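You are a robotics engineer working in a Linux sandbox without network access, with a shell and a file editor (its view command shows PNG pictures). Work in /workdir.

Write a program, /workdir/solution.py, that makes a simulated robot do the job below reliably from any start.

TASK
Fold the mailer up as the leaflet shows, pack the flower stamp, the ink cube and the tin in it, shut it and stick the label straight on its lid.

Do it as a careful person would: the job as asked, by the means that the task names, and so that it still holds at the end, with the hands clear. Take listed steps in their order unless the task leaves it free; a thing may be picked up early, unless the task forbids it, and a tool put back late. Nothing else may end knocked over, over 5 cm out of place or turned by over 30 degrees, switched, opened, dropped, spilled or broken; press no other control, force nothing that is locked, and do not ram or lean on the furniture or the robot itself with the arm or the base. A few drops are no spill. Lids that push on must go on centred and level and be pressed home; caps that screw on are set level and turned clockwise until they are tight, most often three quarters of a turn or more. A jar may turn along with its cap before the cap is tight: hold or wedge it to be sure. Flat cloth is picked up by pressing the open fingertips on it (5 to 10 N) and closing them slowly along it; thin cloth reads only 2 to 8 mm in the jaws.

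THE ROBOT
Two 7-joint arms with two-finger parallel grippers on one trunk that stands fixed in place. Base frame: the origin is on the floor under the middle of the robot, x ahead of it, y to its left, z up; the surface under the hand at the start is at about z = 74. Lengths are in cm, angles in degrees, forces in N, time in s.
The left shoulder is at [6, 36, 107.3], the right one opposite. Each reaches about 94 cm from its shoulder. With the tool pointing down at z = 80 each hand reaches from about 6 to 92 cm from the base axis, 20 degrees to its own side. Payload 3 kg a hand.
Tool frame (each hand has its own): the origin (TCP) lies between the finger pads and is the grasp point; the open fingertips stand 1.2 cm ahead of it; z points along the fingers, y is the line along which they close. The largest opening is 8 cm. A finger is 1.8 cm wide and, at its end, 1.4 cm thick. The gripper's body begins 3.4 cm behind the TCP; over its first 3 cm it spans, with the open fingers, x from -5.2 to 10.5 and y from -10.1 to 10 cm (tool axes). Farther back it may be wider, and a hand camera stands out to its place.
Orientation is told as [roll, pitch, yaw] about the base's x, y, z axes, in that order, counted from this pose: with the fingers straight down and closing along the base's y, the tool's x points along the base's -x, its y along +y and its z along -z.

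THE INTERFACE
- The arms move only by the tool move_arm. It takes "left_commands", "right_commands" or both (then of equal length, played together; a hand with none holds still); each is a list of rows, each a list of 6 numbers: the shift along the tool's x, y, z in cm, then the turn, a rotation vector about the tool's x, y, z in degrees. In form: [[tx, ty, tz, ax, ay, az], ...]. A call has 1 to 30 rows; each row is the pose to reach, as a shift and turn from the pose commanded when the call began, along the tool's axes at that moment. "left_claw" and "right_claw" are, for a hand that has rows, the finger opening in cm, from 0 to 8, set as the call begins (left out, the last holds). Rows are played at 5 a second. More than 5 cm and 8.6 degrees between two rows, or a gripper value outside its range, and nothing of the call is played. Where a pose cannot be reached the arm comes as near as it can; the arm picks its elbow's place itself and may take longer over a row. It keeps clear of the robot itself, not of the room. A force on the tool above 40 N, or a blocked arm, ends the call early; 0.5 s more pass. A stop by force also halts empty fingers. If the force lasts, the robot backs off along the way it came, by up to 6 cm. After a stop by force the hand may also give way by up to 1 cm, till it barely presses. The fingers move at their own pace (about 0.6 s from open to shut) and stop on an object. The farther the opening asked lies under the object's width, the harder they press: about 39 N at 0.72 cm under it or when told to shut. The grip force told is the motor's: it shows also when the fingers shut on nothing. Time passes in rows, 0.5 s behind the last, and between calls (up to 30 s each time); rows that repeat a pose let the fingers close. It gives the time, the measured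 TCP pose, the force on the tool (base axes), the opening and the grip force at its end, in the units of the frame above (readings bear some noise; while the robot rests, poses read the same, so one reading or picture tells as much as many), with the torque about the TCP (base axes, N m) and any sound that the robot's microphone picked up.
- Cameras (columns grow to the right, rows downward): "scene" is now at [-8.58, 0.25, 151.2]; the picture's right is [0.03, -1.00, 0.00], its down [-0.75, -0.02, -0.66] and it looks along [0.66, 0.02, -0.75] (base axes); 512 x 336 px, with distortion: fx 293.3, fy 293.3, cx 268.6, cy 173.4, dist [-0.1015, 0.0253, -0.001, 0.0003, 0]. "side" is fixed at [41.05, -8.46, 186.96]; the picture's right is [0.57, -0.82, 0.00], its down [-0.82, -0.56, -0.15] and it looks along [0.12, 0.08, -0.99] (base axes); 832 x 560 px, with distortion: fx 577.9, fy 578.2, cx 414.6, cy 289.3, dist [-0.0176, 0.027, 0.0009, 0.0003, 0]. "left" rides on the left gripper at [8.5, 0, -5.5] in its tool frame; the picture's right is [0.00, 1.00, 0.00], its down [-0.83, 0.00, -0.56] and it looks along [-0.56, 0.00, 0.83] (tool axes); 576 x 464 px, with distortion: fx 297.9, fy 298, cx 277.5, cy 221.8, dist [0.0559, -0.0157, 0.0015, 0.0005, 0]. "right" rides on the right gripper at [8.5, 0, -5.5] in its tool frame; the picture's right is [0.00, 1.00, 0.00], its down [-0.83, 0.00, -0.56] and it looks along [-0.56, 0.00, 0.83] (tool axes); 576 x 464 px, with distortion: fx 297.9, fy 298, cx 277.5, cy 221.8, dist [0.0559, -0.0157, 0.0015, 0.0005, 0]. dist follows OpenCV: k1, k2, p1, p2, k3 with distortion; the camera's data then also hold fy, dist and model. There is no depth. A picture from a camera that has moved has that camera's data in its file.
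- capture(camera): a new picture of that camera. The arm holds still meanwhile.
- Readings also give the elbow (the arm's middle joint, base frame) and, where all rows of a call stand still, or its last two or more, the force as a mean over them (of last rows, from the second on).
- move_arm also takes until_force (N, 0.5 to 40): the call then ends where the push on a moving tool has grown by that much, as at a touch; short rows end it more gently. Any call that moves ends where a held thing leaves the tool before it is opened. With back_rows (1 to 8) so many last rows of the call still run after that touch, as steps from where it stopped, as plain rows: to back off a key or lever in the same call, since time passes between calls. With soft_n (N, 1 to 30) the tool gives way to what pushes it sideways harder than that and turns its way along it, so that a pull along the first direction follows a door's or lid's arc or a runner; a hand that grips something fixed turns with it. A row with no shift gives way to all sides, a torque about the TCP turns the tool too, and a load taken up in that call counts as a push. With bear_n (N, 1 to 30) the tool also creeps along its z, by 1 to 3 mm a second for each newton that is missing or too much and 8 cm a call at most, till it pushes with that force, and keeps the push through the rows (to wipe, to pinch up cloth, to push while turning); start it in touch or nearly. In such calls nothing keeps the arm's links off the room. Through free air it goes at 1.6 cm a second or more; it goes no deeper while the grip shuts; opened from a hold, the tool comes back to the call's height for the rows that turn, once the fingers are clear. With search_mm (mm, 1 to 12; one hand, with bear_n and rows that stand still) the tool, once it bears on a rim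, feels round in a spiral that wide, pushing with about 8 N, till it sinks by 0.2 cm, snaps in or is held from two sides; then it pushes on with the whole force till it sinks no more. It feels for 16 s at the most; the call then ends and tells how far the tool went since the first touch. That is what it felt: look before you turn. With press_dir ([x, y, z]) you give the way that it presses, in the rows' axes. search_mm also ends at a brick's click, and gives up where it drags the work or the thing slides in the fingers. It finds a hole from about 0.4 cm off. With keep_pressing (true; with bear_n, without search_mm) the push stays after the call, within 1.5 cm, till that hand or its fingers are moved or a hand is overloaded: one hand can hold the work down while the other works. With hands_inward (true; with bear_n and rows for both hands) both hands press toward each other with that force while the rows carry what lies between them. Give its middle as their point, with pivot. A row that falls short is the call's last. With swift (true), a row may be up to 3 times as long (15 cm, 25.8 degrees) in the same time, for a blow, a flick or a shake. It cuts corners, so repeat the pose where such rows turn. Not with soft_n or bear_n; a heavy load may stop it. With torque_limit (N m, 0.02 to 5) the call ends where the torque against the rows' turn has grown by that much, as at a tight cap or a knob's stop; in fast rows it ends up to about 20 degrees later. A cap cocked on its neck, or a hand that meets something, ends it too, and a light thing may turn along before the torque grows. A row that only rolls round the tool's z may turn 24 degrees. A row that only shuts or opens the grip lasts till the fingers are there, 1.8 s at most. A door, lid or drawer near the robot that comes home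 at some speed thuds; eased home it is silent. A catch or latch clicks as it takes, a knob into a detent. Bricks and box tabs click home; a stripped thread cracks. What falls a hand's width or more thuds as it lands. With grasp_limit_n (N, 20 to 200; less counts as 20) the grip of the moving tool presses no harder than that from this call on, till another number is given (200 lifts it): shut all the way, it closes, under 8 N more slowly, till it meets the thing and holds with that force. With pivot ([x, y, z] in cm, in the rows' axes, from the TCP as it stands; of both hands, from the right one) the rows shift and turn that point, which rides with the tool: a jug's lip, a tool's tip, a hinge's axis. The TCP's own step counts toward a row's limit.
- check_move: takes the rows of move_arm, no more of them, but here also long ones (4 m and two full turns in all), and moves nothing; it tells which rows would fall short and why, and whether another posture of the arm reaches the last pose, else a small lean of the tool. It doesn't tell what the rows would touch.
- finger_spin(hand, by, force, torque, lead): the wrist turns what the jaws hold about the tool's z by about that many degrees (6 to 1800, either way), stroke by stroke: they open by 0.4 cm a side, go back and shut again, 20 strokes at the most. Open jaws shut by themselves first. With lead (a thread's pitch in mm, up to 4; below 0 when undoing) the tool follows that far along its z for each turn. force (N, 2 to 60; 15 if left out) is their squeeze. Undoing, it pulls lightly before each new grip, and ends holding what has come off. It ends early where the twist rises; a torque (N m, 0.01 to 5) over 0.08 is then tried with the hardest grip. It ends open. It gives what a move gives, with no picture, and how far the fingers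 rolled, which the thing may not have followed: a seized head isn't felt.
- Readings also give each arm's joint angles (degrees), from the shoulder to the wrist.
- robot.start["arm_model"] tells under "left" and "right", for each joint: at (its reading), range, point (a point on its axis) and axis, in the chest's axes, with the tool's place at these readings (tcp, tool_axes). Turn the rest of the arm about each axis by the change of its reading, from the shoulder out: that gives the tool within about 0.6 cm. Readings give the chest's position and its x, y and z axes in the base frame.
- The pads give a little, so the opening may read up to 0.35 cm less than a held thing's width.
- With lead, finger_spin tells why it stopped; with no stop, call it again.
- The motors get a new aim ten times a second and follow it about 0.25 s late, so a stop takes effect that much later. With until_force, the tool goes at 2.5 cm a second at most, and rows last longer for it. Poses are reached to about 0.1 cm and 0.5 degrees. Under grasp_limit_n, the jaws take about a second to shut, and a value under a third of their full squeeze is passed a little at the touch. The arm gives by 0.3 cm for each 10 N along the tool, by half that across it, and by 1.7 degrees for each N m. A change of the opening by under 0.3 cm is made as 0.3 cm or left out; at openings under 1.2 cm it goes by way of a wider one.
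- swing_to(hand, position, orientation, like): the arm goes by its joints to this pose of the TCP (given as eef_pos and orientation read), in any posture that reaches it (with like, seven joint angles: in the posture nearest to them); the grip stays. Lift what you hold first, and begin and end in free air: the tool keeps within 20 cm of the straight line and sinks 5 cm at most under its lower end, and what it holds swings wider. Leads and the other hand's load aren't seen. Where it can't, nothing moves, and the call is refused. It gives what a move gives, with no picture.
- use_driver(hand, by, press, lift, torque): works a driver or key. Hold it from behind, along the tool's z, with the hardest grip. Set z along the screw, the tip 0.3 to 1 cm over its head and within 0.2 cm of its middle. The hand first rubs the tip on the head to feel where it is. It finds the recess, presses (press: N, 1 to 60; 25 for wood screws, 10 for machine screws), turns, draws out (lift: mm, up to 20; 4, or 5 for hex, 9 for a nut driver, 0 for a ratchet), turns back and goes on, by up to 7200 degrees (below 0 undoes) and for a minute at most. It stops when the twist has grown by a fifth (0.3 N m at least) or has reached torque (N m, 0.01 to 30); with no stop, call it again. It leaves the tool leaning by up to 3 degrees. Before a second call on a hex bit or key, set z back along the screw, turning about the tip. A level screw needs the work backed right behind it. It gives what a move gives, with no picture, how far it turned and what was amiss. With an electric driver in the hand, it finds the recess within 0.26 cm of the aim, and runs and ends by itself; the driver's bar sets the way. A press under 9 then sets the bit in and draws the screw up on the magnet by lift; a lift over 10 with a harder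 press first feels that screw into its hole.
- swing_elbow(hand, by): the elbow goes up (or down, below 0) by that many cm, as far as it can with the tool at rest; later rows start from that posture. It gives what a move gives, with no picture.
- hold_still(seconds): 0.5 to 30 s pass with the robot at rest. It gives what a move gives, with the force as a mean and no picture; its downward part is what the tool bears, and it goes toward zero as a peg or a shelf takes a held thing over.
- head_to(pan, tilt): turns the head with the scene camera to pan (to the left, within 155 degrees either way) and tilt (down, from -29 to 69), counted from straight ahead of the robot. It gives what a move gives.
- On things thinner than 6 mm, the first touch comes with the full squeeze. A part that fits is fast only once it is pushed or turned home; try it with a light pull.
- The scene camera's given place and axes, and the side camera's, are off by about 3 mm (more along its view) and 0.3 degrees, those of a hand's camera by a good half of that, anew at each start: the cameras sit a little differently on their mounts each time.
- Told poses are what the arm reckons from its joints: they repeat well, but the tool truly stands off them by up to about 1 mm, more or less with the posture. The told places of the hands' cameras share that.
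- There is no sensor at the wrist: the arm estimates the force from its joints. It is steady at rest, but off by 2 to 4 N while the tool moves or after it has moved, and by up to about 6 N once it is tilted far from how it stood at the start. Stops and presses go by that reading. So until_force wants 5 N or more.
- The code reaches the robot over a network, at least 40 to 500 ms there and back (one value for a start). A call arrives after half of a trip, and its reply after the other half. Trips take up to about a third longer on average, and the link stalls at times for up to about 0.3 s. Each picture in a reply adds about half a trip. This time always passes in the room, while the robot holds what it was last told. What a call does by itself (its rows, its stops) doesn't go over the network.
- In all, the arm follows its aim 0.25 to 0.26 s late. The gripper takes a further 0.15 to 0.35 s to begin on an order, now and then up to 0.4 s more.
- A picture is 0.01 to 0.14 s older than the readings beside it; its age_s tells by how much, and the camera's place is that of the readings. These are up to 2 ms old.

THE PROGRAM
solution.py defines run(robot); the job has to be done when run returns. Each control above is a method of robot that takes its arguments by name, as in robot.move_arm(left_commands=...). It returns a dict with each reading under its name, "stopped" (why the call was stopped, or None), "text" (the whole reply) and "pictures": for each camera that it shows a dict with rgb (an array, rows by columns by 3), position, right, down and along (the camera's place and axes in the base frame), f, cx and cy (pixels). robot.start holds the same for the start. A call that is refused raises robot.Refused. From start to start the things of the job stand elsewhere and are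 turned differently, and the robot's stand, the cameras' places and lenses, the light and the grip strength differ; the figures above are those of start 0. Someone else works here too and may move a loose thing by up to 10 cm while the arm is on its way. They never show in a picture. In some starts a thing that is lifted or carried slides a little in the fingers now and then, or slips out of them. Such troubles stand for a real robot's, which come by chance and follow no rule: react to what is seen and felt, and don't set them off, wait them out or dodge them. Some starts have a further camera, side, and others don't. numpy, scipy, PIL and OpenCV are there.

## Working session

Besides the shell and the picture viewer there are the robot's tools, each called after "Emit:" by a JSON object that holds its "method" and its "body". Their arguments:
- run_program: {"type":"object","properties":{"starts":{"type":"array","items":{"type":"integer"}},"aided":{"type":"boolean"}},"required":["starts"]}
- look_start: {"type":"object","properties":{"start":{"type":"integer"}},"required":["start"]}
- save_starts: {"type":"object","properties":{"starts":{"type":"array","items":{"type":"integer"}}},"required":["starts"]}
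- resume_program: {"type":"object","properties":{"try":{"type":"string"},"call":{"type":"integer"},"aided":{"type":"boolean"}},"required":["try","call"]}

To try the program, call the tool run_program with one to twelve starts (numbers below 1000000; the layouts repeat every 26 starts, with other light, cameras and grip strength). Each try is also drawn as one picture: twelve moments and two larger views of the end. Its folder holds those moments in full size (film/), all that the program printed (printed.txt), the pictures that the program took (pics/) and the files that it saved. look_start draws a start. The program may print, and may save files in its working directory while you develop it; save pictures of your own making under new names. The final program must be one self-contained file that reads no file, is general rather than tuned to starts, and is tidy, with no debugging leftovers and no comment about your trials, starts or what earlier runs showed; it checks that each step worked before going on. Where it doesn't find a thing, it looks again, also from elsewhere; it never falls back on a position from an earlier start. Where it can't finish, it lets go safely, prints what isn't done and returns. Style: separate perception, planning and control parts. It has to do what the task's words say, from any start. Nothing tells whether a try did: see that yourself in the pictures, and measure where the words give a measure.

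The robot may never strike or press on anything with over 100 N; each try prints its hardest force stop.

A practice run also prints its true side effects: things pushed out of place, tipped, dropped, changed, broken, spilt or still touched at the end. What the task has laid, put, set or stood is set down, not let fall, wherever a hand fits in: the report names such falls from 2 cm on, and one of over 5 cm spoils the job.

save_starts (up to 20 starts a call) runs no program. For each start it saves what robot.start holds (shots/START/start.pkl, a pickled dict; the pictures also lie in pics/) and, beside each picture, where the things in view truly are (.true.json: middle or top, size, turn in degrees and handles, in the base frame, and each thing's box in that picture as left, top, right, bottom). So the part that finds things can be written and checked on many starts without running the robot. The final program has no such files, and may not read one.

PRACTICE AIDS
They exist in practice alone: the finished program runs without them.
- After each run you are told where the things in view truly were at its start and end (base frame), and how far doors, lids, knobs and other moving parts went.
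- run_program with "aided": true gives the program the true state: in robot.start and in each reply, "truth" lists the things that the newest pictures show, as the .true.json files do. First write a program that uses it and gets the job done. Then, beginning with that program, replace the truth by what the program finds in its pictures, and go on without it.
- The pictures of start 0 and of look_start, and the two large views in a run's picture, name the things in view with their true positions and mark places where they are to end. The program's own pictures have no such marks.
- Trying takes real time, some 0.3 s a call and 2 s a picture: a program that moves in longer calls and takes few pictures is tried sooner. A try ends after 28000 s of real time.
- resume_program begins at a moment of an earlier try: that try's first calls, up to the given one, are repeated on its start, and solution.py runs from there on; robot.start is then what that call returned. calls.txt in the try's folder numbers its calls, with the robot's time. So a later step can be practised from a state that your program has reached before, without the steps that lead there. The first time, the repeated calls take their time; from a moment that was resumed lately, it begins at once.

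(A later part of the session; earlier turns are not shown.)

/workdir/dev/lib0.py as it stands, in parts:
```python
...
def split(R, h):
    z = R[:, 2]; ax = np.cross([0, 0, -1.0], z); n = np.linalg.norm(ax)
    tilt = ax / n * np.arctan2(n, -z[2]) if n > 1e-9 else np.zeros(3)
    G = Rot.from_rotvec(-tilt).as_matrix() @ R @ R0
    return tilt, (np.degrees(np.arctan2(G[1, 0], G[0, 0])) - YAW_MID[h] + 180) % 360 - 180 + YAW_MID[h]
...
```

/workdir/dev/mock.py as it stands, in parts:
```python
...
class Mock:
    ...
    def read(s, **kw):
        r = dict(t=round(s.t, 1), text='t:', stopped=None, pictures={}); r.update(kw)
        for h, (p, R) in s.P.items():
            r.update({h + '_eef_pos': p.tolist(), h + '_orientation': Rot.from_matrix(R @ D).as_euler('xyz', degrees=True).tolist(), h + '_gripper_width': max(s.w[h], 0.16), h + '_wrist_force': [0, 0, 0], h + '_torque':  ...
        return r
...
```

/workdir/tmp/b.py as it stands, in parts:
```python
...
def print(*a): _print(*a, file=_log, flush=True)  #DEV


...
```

```bash
cd /workdir && sed -n 1000,1092p solution.py; sed -n 1110,1148p solution.py; sed -n 1213,1233p solution.py; for s in 7801 7803 7804 7806 7809 7811 7812 7814 7817 7819 7825; do echo $s; python3 - $s <<'E'
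import sys
L=[l.split() for l in open(f'/workdir/runs/082_start{sys.argv[1]}/calls.txt') if l[0].isdigit()]
prev=0;out=[]
for l in L:
    t=float(l[1]); out.append((l[0],l[3],t-prev)); prev=t
idx=[i for i in range(len(out)-2) if all(out[i+k][1]=='capture' for k in range(3)) and i>300]
a=idx[0]; b=idx[1] if len(idx)>1 else a+30
print(' '.join(f"{n}{ {'move_arm':'m','capture':'c','swing_to':'SW','swing_elbow':'E','hold_still':'h'}.get(k,k)}{d:.1f}" for n,k,d in out[a-16:b+1]))
E
done; grep -n "^def waiting_pose" -A12 solution.py; grep -n "^def side_views" -A8 solution.py; grep -n "^def tool" -A12 solution.py
```

```text
# ---------------------------------------------------------------------------
# Control: the arms
# ---------------------------------------------------------------------------

class Arms:
    """Both arms, moved through poses given in the base frame."""

    def __init__(self, robot):
        self.robot = robot
        self.reading = robot.start
        self.clicks = 0
        self.adrift = set()     # hands whose aim was read under load, and is to be read anew in free air
        self.pressing = {}      # hand -> the force with which it holds the work down
        self.aim = {hand: self.pose(hand) for hand in OUTWARD}
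        self.limbs = {hand: Limb(robot.start, hand) for hand in OUTWARD}

    def pose(self, hand):
        R = Rotation.from_euler('xyz', self.reading[f'{hand}_orientation'], degrees=True).as_matrix()
        return Pose(self.reading[f'{hand}_eef_pos'], R @ TOOL_DOWN)

    def opening(self, hand):
        return self.reading[f'{hand}_gripper_width']

    def joints(self, hand):
        return self.reading[f'{hand}_joint angles']

    def gripping(self, hand):
        return self.reading[f'{hand}_finger_force'] > 10

    def force(self, hand):
        return np.array(self.reading[f'{hand}_wrist_force'])

    def move(self, ways, claws=None, step=4.5, swing=8.0, loaded=False, **options):
        """Plays hand -> list of poses, the n-th poses of both hands reached together. Ends early, and returns why,
        at a touch that was asked for ('touch', or 'knock' if it was hard) or, `loaded`, where the load is 'lost'."""
        count = max(len(way) for way in ways.values())
        goals = [{hand: way[min(k, len(way) - 1)] for hand, way in ways.items()} for k in range(count)]
        rows, jolts = self._rows(goals, step, swing), 0
        for hand in ways:
            self.pressing.pop(hand, None)
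        while rows:
            done, stop = self._play(rows[:30], claws or {}, options)
            if stop in ('jolt', 'knock'):       # an overload ends the other hand's push as well
                for hand, force in list(self.pressing.items()):
                    self.hold_down(hand, force)
            if stop in ('touch', 'knock') or (stop == 'lost' and loaded):
                return stop
            jolts += stop is not None
            if stop == 'short' or jolts > 2:
                raise Trouble('a move was cut short')
            rows = self._rows(rows[done:], min(step, 2.5), swing) if stop else rows[done:]
        return None

    def _rows(self, goals, step, swing):
        rows, now = [], dict(self.aim)
        for goal in goals:
            n = max(rows_needed(now[hand], goal[hand], hand, step, swing) for hand in goal)
            rows += [{hand: between(now[hand], goal[hand], (i + 1) / n, hand) for hand in goal} for i in range(n)]
            now.update(goal)
        return rows

    def _play(self, rows, claws, options):
        """One call. Returns how many rows are done, and what stopped it, if anything."""
        call = dict(options)
        for hand in rows[0]:
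            shifts = [self.aim[hand].inverse() @ row[hand] for row in rows]
            call[f'{hand}_commands'] = [[*map(float, s.p), *map(float, Rotation.from_matrix(s.R).as_rotvec(degrees=True))]
                                        for s in shifts]
            if hand in claws:
                call[f'{hand}_claw'] = float(claws[hand])
        self.reading = self.robot.move_arm(**call)
        text, stopped = self.reading['text'], self.reading['stopped']
        self.clicks += sum(line.count('click') for line in text.splitlines() if line.startswith('heard'))
        short = 'out of reach' in text
        for hand in rows[0]:
            far = np.linalg.norm(rows[-1][hand].p - self.aim[hand].p) > 2
            self.aim[hand] = rows[-1][hand]
            if stopped or short or 'bear_n' in options:
                self.aim[hand] = self.pose(hand)
                self.adrift.add(hand)
            elif hand in self.adrift and far and np.linalg.norm(self.force(hand)) < 6:
                self.aim[hand] = self.pose(hand)
                self.adrift.remove(hand)
        if short or not stopped:
            return len(rows), 'short' if short else None
        row = re.search(r'stopped in row (\d+)', text)
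        done = min(int(row.group(1)) if row else len(rows), len(rows)) - 1
        if 'left the tool' in text:
            return done, 'lost'
        if 'until_force' in options:
            return done, 'knock' if 'passed its limit' in text else 'touch'
        return done, 'jolt'

        self.aim[hand] = self.pose(hand)
        return not self.reading['stopped']

    def travel(self, hand, pose, like):
        """Swings to a pose. If no way there is found, tries again with the hand upright, and at last goes there by rows."""
        for stop in (righted(self.aim[hand], 1).shifted(6 * Z), righted(pose, 1).shifted(6 * Z)):
            if self.swing(hand, pose, like):
                return
            with suppress(Trouble):
                self.go(hand, stop)
        if not self.swing(hand, pose, like):
            self.go(hand, pose)

    def picture(self, camera):
        reply = self.robot.capture(camera=camera)
        return reply['pictures'][camera]

    def turn_head(self, pan, tilt):
        self.reading = self.robot.head_to(pan=pan, tilt=tilt)

    def wait(self, seconds):
        self.reading = self.robot.hold_still(seconds=seconds)

    def set_elbow(self, hand, spread, rise=0.0):
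        """In free air, gives an arm the posture to begin a step from. Left to itself, the elbow drifts. Spread far out,
        it keeps the wrist bent and away from the other arm. If the hand has to swing round for it, it first rises that far."""
        limb, now = self.limbs[hand], self.joints(hand)
        joints = limb.posture(self.aim[hand], spread)
        (_, height, _), (_, height_now, spread_now) = limb.forward(joints), limb.forward(now)
        change = abs(joints - now)
        if change.max() < 10:
            return
        if min(spread, spread_now) > 12 and change[[2, 4]].max() < 90:
            self.reading = self.robot.swing_elbow(hand=hand, by=float(height - height_now))
        else:
            if rise:
                self.shift(hand, rise * Z)
            self.swing(hand, self.aim[hand], limb.posture(self.aim[hand], spread))

    def swing_aside(self, hand, like=None):
        """Takes a hand aside by its joints or, if no way is found for that, by rows."""
        arms, pose = self.arms, self.box @ self.aside(hand, like)
        if not any(arms.swing(hand, pose, arms.limbs[hand].posture(pose, spread)) for spread in (SPREAD, 0, SPREAD / 2)):
            self.go(hand, self.aside(hand))

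    def go_aside(self, hand, *poses, like=None, **options):
        """Goes through these poses to the hand's place aside. An arm that winds itself up in free air goes on by its joints."""
        try:
            self.go(hand, *poses, self.aside(hand, like), **options)
        except Trouble:
            if self.here(hand).p[2] < FREE_AIR:
                raise
            self.swing_aside(hand, like)

    def from_aside(self, hand, *poses, spread=SPREAD, **options):
        """Goes through these poses by way of the hand's place aside, where it turns as the last of them is."""
        self.go_aside(hand, like=poses[-1], **options)
        self.arms.set_elbow(hand, spread, rise=11 * (self.angles.get('back', 0) > 35))      # over the upright lid
        self.go(hand, *poses, **options)

7801
288c0.5 289m3.1 290m2.4 291m4.8 292m1.7 293m1.6 294m1.5 295SW4.3 296m3.7 297m6.9 298h6.9 299m2.3 300m3.4 301m1.1 302m2.4 303m3.3 304c0.4 305c0.6 306c0.6 307m6.5 308m1.5 309SW5.1 310m2.7 311m3.5 312m1.8 313m3.3 314m1.5 315SW5.0 316m3.6 317m6.9 318h6.9 319m2.3 320m3.3 321m1.1 322m2.3 323m3.4 324c0.4
7803
297m2.5 298E1.1 299m2.0 300m3.2 301m1.3 302m1.3 303m1.1 304SW4.7 305m3.1 306m6.6 307h6.5 308m2.0 309m2.9 310m0.9 311m2.0 312m2.9 313c0.0 314c0.1 315c0.1 316m4.9 317m1.2 318SW4.8 319m2.4 320m4.4 321m1.4 322m2.9 323m1.2 324SW4.6 325m3.2 326m6.6 327h6.5 328m2.0 329m2.9 330m0.8 331m2.1 332m3.0 333c0.1
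7804
299m2.6 300E1.3 301m2.1 302m3.5 303m1.5 304m1.3 305m1.3 306SW4.6 307m3.3 308m6.7 309h6.7 310m2.1 311m3.0 312m0.9 313m2.1 314m3.1 315c0.2 316c0.2 317c0.3 318m6.1 319m1.3 320SW4.8 321m2.7 322m3.7 323m1.4 324m3.1 325m1.3 326SW5.1 327m3.3 328m6.7 329h6.7 330m2.0 331m3.3 332m0.9 333m2.0 334m3.3 335c0.2
7806
301c0.2 302m2.6 303m2.1 304m4.2 305m1.4 306m1.4 307m1.3 308SW4.7 309m3.4 310m6.9 311h6.6 312m2.0 313m3.2 314m0.9 315m2.0 316m3.2 317c0.1 318c0.2 319c0.2 320m5.5 321m1.3 322SW5.1 323m2.5 324m3.3 325m1.4 326m3.0 327m1.4 328SW4.5 329m3.4 330m6.6 331h6.7 332m2.1 333m3.2 334m0.8 335m2.1 336m3.0 337c0.2
7809
306m1.3 307SW4.8 308m2.5 309m3.6 310m1.4 311m1.4 312m1.3 313SW4.2 314m3.4 315m6.6 316h6.7 317m2.0 318m3.1 319m0.8 320m2.2 321m3.1 322c0.1 323c0.2 324c0.3 325m5.9 326m1.3 327SW4.4 328m2.5 329m4.0 330m1.4 331m3.2 332m1.3 333SW4.9 334m3.2 335m6.7 336h6.6 337m2.1 338m3.1 339m0.9 340m2.8 341m3.4 342c0.1
7811
344m3.3 345E1.5 346m2.4 347m4.6 348m1.7 349m1.7 350m1.6 351SW5.2 352m3.5 353m7.0 354h7.0 355m2.3 356m3.4 357m1.2 358m2.4 359m3.4 360c0.5 361c0.7 362c0.7 363m6.5 364m1.6 365SW5.5 366m2.8 367m4.7 368m1.9 369m3.6 370m1.7 371SW4.8 372m3.7 373m6.8 374m1.8 375m1.6 376h7.0 377m2.4 378m3.5 379m1.2 380m2.4 381m3.7 382c0.5
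7812
294m2.9 295E1.3 296m2.1 297m4.0 298m1.5 299m1.5 300m1.3 301SW5.4 302m3.5 303m6.8 304h6.7 305m2.2 306m3.3 307m0.9 308m2.2 309m4.1 310c0.2 311c0.4 312c0.4 313m6.6 314m2.1 315SW5.4 316m2.6 317m3.9 318m1.5 319m3.6 320m1.3 321SW4.7 322m3.5 323m5.4 324m1.6 325m2.5 326h6.7 327m2.2 328m3.2 329m0.9 330m2.2 331m3.5 332c0.3
7814
305m2.8 306E1.3 307m2.3 308m4.2 309m1.5 310m1.4 311m1.4 312SW5.4 313m4.0 314m7.5 315h6.6 316m2.1 317m3.1 318m1.0 319m2.1 320m3.2 321c0.2 322c0.4 323c0.3 324m4.8 325m1.3 326SW4.9 327m2.5 328m3.1 329m1.6 330m3.1 331m1.4 332SW4.8 333m3.3 334m6.7 335h6.7 336m2.3 337m3.1 338m0.9 339m2.1 340m3.1 341c0.2
7817
307c0.3 308m2.9 309m2.1 310m4.6 311m1.5 312m1.4 313m1.4 314SW4.6 315m3.5 316m6.8 317h6.8 318m2.1 319m3.2 320m0.9 321m2.2 322m3.3 323c0.2 324c0.4 325c0.4 326m6.6 327m1.3 328SW5.0 329m2.6 330m3.5 331m1.5 332m3.3 333m1.5 334SW4.9 335m3.3 336m6.8 337h6.7 338m2.3 339m3.1 340m1.0 341m2.1 342m3.4 343c0.2
7819
311m1.2 312SW4.1 313m2.4 314m3.3 315m1.4 316m1.3 317m1.2 318SW5.2 319m3.3 320m6.6 321h6.6 322m2.0 323m3.0 324m0.8 325m1.9 326m3.0 327c0.1 328c0.1 329c0.2 330m5.5 331m1.4 332SW4.3 333m2.4 334m4.1 335m1.3 336m3.0 337m1.2 338SW4.8 339m3.2 340m6.6 341h6.6 342m2.0 343m3.0 344m0.8 345m2.0 346m3.0 347c0.0
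7825
314c0.1 315m2.6 316m2.1 317m3.3 318m1.4 319m1.3 320m1.2 321SW4.5 322m3.9 323m6.6 324h6.6 325m2.2 326m3.7 327m0.8 328m2.1 329m3.2 330c0.1 331c0.1 332c0.2 333m12.9 334m1.2 335SW4.8 336m2.4 337m3.6 338m1.4 339m3.2 340m1.2 341SW4.7 342m3.2 343m6.7 344h6.5 345m2.0 346m3.2 347m0.8 348m2.0 349m3.2 350c0.1
697:def waiting_pose(box, hand, like):
698-    """A pose in free air on the hand's own side of the blank, turned as `like` is."""
699-    camera = turn(Z, lean_and_yaw(box.R @ like.R, hand)[1]) @ -X
700-    place = vec(np.clip(box.p[0], 48, 56), box.p[1] + 29 * OUTWARD[hand], box.p[2] + 22)
701-    return box.inverse() @ tool(place, camera)
702-
703-
704-def board_hold(board):
705-    """Fingertips between the things on the board."""
706-    spot = max(board @ [(0, y, 1) for y in (-4.2, 4.2)], key=lambda spot: np.linalg.norm(spot[:2] - SHOULDER['left']))
707-    return tool(spot, max((sign * board.R[:, 1] for sign in (1, -1)), key=lambda v: v @ vec(-0.5, 1, 0)), at=(0, 0, TIP))
708-
709-
692:def side_views(box):
693-    """For both hands, a way to where their cameras see the whole mailer."""
694-    return {hand: [looking(box @ (0, 4, 0), sign * Y, 28, 38)] for hand, sign in OUTWARD.items()}
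695-
696-
697-def waiting_pose(box, hand, like):
698-    """A pose in free air on the hand's own side of the blank, turned as `like` is."""
699-    camera = turn(Z, lean_and_yaw(box.R @ like.R, hand)[1]) @ -X
700-    place = vec(np.clip(box.p[0], 48, 56), box.p[1] + 29 * OUTWARD[hand], box.p[2] + 22)
96:def tool(point, camera, lean=(0, 0), at=(0, 0, 0)):
97-    """Tool pose with its fingers down and its camera toward `camera`, leant by `lean` (degrees
98-    toward x and y) and placed so that the tool's point `at` lies on `point`."""
99-    R = turn(Z, heading(camera) - 180) @ TOOL_DOWN
100-    R = Rotation.from_rotvec(np.radians([-lean[1], lean[0], 0])).as_matrix() @ R
101-    return Pose(np.asarray(point, float) - R @ np.asarray(at, float), R)
102-
103-
104-def standing(pose, opening, height):
105-    """The pose, raised or lowered till the lowest corner of its fingertips is at that height."""
106-    corners = [(x, y, TIP) for x in (-FINGER, FINGER) for y in (-opening / 2 - THICK, opening / 2 + THICK)]
107-    return pose.shifted((height - (pose @ corners)[:, 2].min()) * Z)
108-
```

View /workdir/runs/082_start7812/film.png

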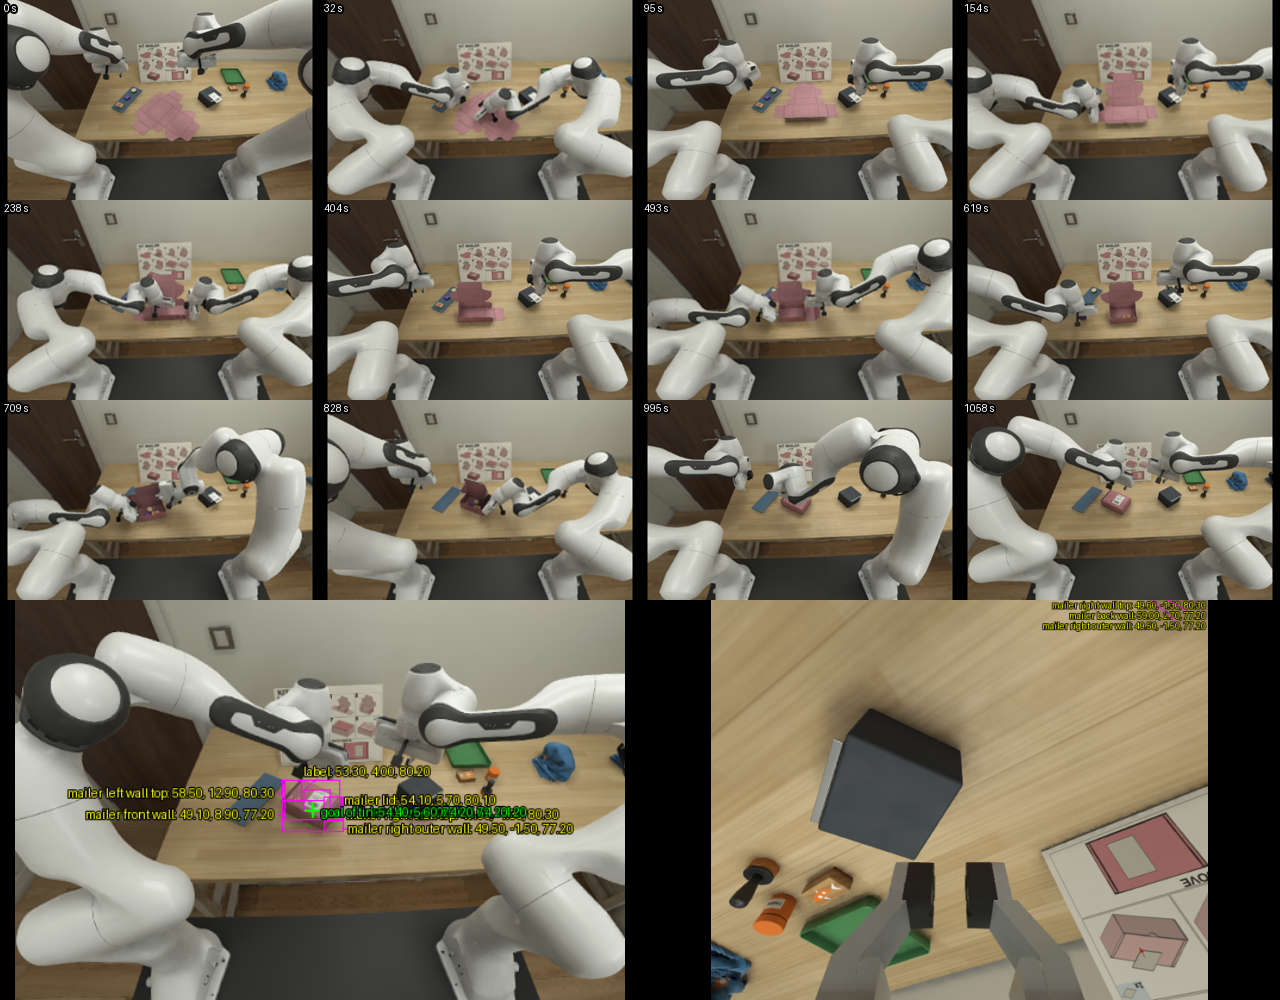

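```bash
cd /workdir && cat runs/082_start7811/pics/401_scene.json | head -c 700; echo; grep -n "^class View" -A16 solution.py; cat > dev/replay.py <<'E'
import sys,glob,json,cv2,numpy as np
from multiprocessing import Pool
g={}; exec(open('/workdir/solution.py').read(),g)
def pic(f):
    j=json.load(open(f[:-3]+'json')); j['rgb']=cv2.imread(f)[:,:,::-1].copy(); return j
def one(a):
    s,guess=a
    d=f'/workdir/runs/082_start{s}/pics/'; V,P=g['View'],g['Pose']
    blank=g['find_flat_blank'](V(pic(d+'002_scene.png'),P()))
    box=g['fit_mailer']([V(pic(d+'004_left.png'),P()),V(pic(d+'005_right.png'),P())],blank,{}).box
    cor=g['fit_camera'](V(pic(d+'006_scene.png'),P()),box)
    rights=[int(f[-13:-10]) for f in sorted(glob.glob(d+'*_right.png'))]
    n=[r for r in rights if r>300 and glob.glob(d+f'{r-2:03d}_scene.png')][0]
    prev=[f for f in sorted(glob.glob(d+'*_scene.png')) if int(f[-13:-10])<n-2][-1]
    ang={'front':90,'back':90,**{f'{h} {p}':90 for h in('left','right') for p in('outer','top','inner','back ear','front ear')}}
    box=g['on_table'](np.array(guess,float))
    f=g['track_mailer']([V(pic(prev),cor)],box,ang,['back'],[{}])
    out=[f'{s} {prev[-13:]} box {f.box.p[:2].round(2)} {f.box.yaw:.1f} back {f.angles["back"]:.1f} mis {f.mismatch:.2f}']
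    for k,wing in ((n,'right wing'),([r for r in rights if r>n][0],'left wing')):
        views=[V(pic(d+f'{k-2:03d}_scene.png'),cor),V(pic(d+f'{k-1:03d}_left.png'),P()),V(pic(d+f'{k:03d}_right.png'),P())]
        f=g['track_mailer'](views,f.box,f.angles,sorted([wing,'lid','back']),[{wing:a,'lid':0} for a in (98,65,25)])
        out.append(f'   {k} box {f.box.p[:2].round(2)} {f.box.yaw:.1f} back {f.angles["back"]:.1f} lid {f.angles["lid"]:.1f} {wing} {f.angles[wing]:.0f} mis {f.mismatch:.2f}')
    ims=[cv2.resize(cv2.imread(x),(576,464)) for x in (prev,d+f'{n-2:03d}_scene.png',d+f'{n-1:03d}_left.png')]
    cv2.imwrite(f'/workdir/tmp/w{s}.png',np.hstack(ims))
    return '\n'.join(out)
for r in Pool(2).imap(one,[(7811,(47,1,-90)),(7812,(47,11,-90)),(7825,(47,1.5,-90)),(7806,(46.7,11,-90))]): print(r,flush=True)
cv2.imwrite('/workdir/tmp/ww.png',np.vstack([cv2.imread(f'/workdir/tmp/w{s}.png') for s in (7811,7812,7825)]))
E
timeout 70 python3 dev/replay.py 2>&1 | tail -20; grep -n "^def wall_hold" -A10 solution.py; grep -n "def press_down" -A14 solution.py; grep -n "wing" solution.py | head -8
```

```text
{"position": [-8.97, -1.31, 150.8], "right": [-0.1736, -0.9848, 0.0], "down": [-0.7721, 0.1361, -0.6207], "along": [0.6113, -0.1078, -0.784], "f": 231.4, "cx": 268.6, "cy": 173.4, "fy": 231.4, "dist": [-0.1015, 0.0253, -0.001, 0.0003, 0], "model": "radial", "age_s": 0.042}
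238:class View:
239-    """A picture without lens distortion, in tones that don't depend on the light:
240-    redness, blueness and brightness, each in per cent over the table's wood."""
241-
242-    def __init__(self, picture, correction=Pose()):
243-        left, _, right = np.linalg.svd(np.column_stack([picture['right'], picture['down'], picture['along']]))
244-        self.pose = Pose(picture['position'], left @ right) @ correction
245-        self.lens = np.array([[picture['f'], 0, picture['cx']], [0, picture.get('fy', picture['f']), picture['cy']], [0, 0, 1.0]])
246-        rgb = cv2.undistort(np.float32(picture['rgb']), self.lens, np.float64(picture.get('dist', np.zeros(5))))
247-        red, green, blue = np.moveaxis(100 * np.log(cv2.GaussianBlur(rgb, (0, 0), 0.6) + 4), -1, 0)
248-        self.tones = np.dstack([red - green, blue - green, green])
249-        table = self.from_above(TABLE, (58, 0), (30, 70), 0.5)[0].reshape(-1, 3)
250-        wood = table[(table[:, 0] - table[:, 1] > 20) & (table[:, 0] + table[:, 1] < 5) & (table[:, 2] > 400)]
251-        if len(wood) < 50:
252-            raise Trouble('the table is not in view')
253-        self.tones -= np.median(wood, axis=0)
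254-
7811 383_scene.png box [47.02  1.2 ] -89.5 back 89.9 mis 0.06
   403 box [47.81  0.99] -85.4 back 90.5 lid 5.9 right wing 100 mis 0.13
   426 box [ 4.784e+01 -1.000e-02] -84.0 back 101.0 lid 9.3 left wing 5 mis 0.11
7812 332_scene.png box [45.43  8.48] -88.9 back 89.8 mis 0.05
   352 box [47.81  8.61] -80.1 back 89.9 lid 12.2 right wing 95 mis 0.10
   375 box [50.81  7.72] -97.3 back 99.8 lid 4.5 left wing 77 mis 0.14
7825 355_scene.png box [47.28  1.44] -87.8 back 90.8 mis 0.06
   374 box [47.13  1.28] -87.7 back 92.8 lid -1.0 right wing 109 mis 0.15
   395 box [47.08  1.37] -87.7 back 91.9 lid -0.2 left wing 104 mis 0.12
7806 340_scene.png box [46.92 11.13] -89.5 back 90.1 mis 0.06
   359 box [46.73 11.03] -89.9 back 89.4 lid 2.4 right wing 106 mis 0.10
   380 box [46.68 11.19] -89.5 back 89.3 lid 2.2 left wing 103 mis 0.08
856:def wall_hold(hand):
857-    """Fingertips over the outer corner of a finished side wall's top, where they can't slip into the box and
858-    leave the lid's way free. The hand is turned clear of the lid's wing."""
859-    s = SIDE[hand]
860-    return tool((s * (WIDTH + CARD / 2), -3.7, SIDE_TOP + 1), turn(Z, -s * 24) @ (s * X), (s * 37, 0), at=(0, 0, TIP))
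861-
862-
863-def off_wall(hand):
864-    """On the way from that hold. A hand that went on leaning would fold its arm up against the shoulder."""
865-    return righted(wall_hold(hand).shifted(vec(SIDE[hand] * 6, 0, 4)), 0.55)
866-
1169:    def press_down(self, hand, force):
1170-        """Lowers the fingertips onto what lies a centimetre under them and leaves them pressing."""
1171-        if not self.touch_down(hand, 1.8):
1172-            raise Trouble(f'the {hand} hand felt nothing under it')
1173-        self.hold_down(hand, force)
1174-
1175-    def lift_off(self, hand):
1176-        self.shift(hand, 3 * Z)
1177-        self.aim[hand] = self.pose(hand)
1178-
1179-
1180-# ---------------------------------------------------------------------------
1181-# Control: the steps of the job
1182-# ---------------------------------------------------------------------------
1183-
142:def rows_needed(a, b, hand, step, swing):
145:    return max(1, int(np.ceil(max(np.linalg.norm(b.p - a.p) / step, angle / swing) - 1e-6)))
187:        'wing': ('lid', WING_X, [(WING_X, 12.2), (9.0, 12.55), (10.5, 13.45), (12.0, 15.0), (13.2, 17.15),
755:    """On the left the hand keeps off the lid's wing, on the right it keeps off the feeder."""
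787:    """A finger behind an ear that is folded by `angle`. At the back the hand leans past the lid's wing.
807:def behind_wing(hand, angle):
808:    """A finger behind the lid's flat wing, with the back wall at that angle."""
810:    point = on_panel({'back': angle}, f'{hand} wing', s * 11.8, 19.5, -CARD / 2)
```

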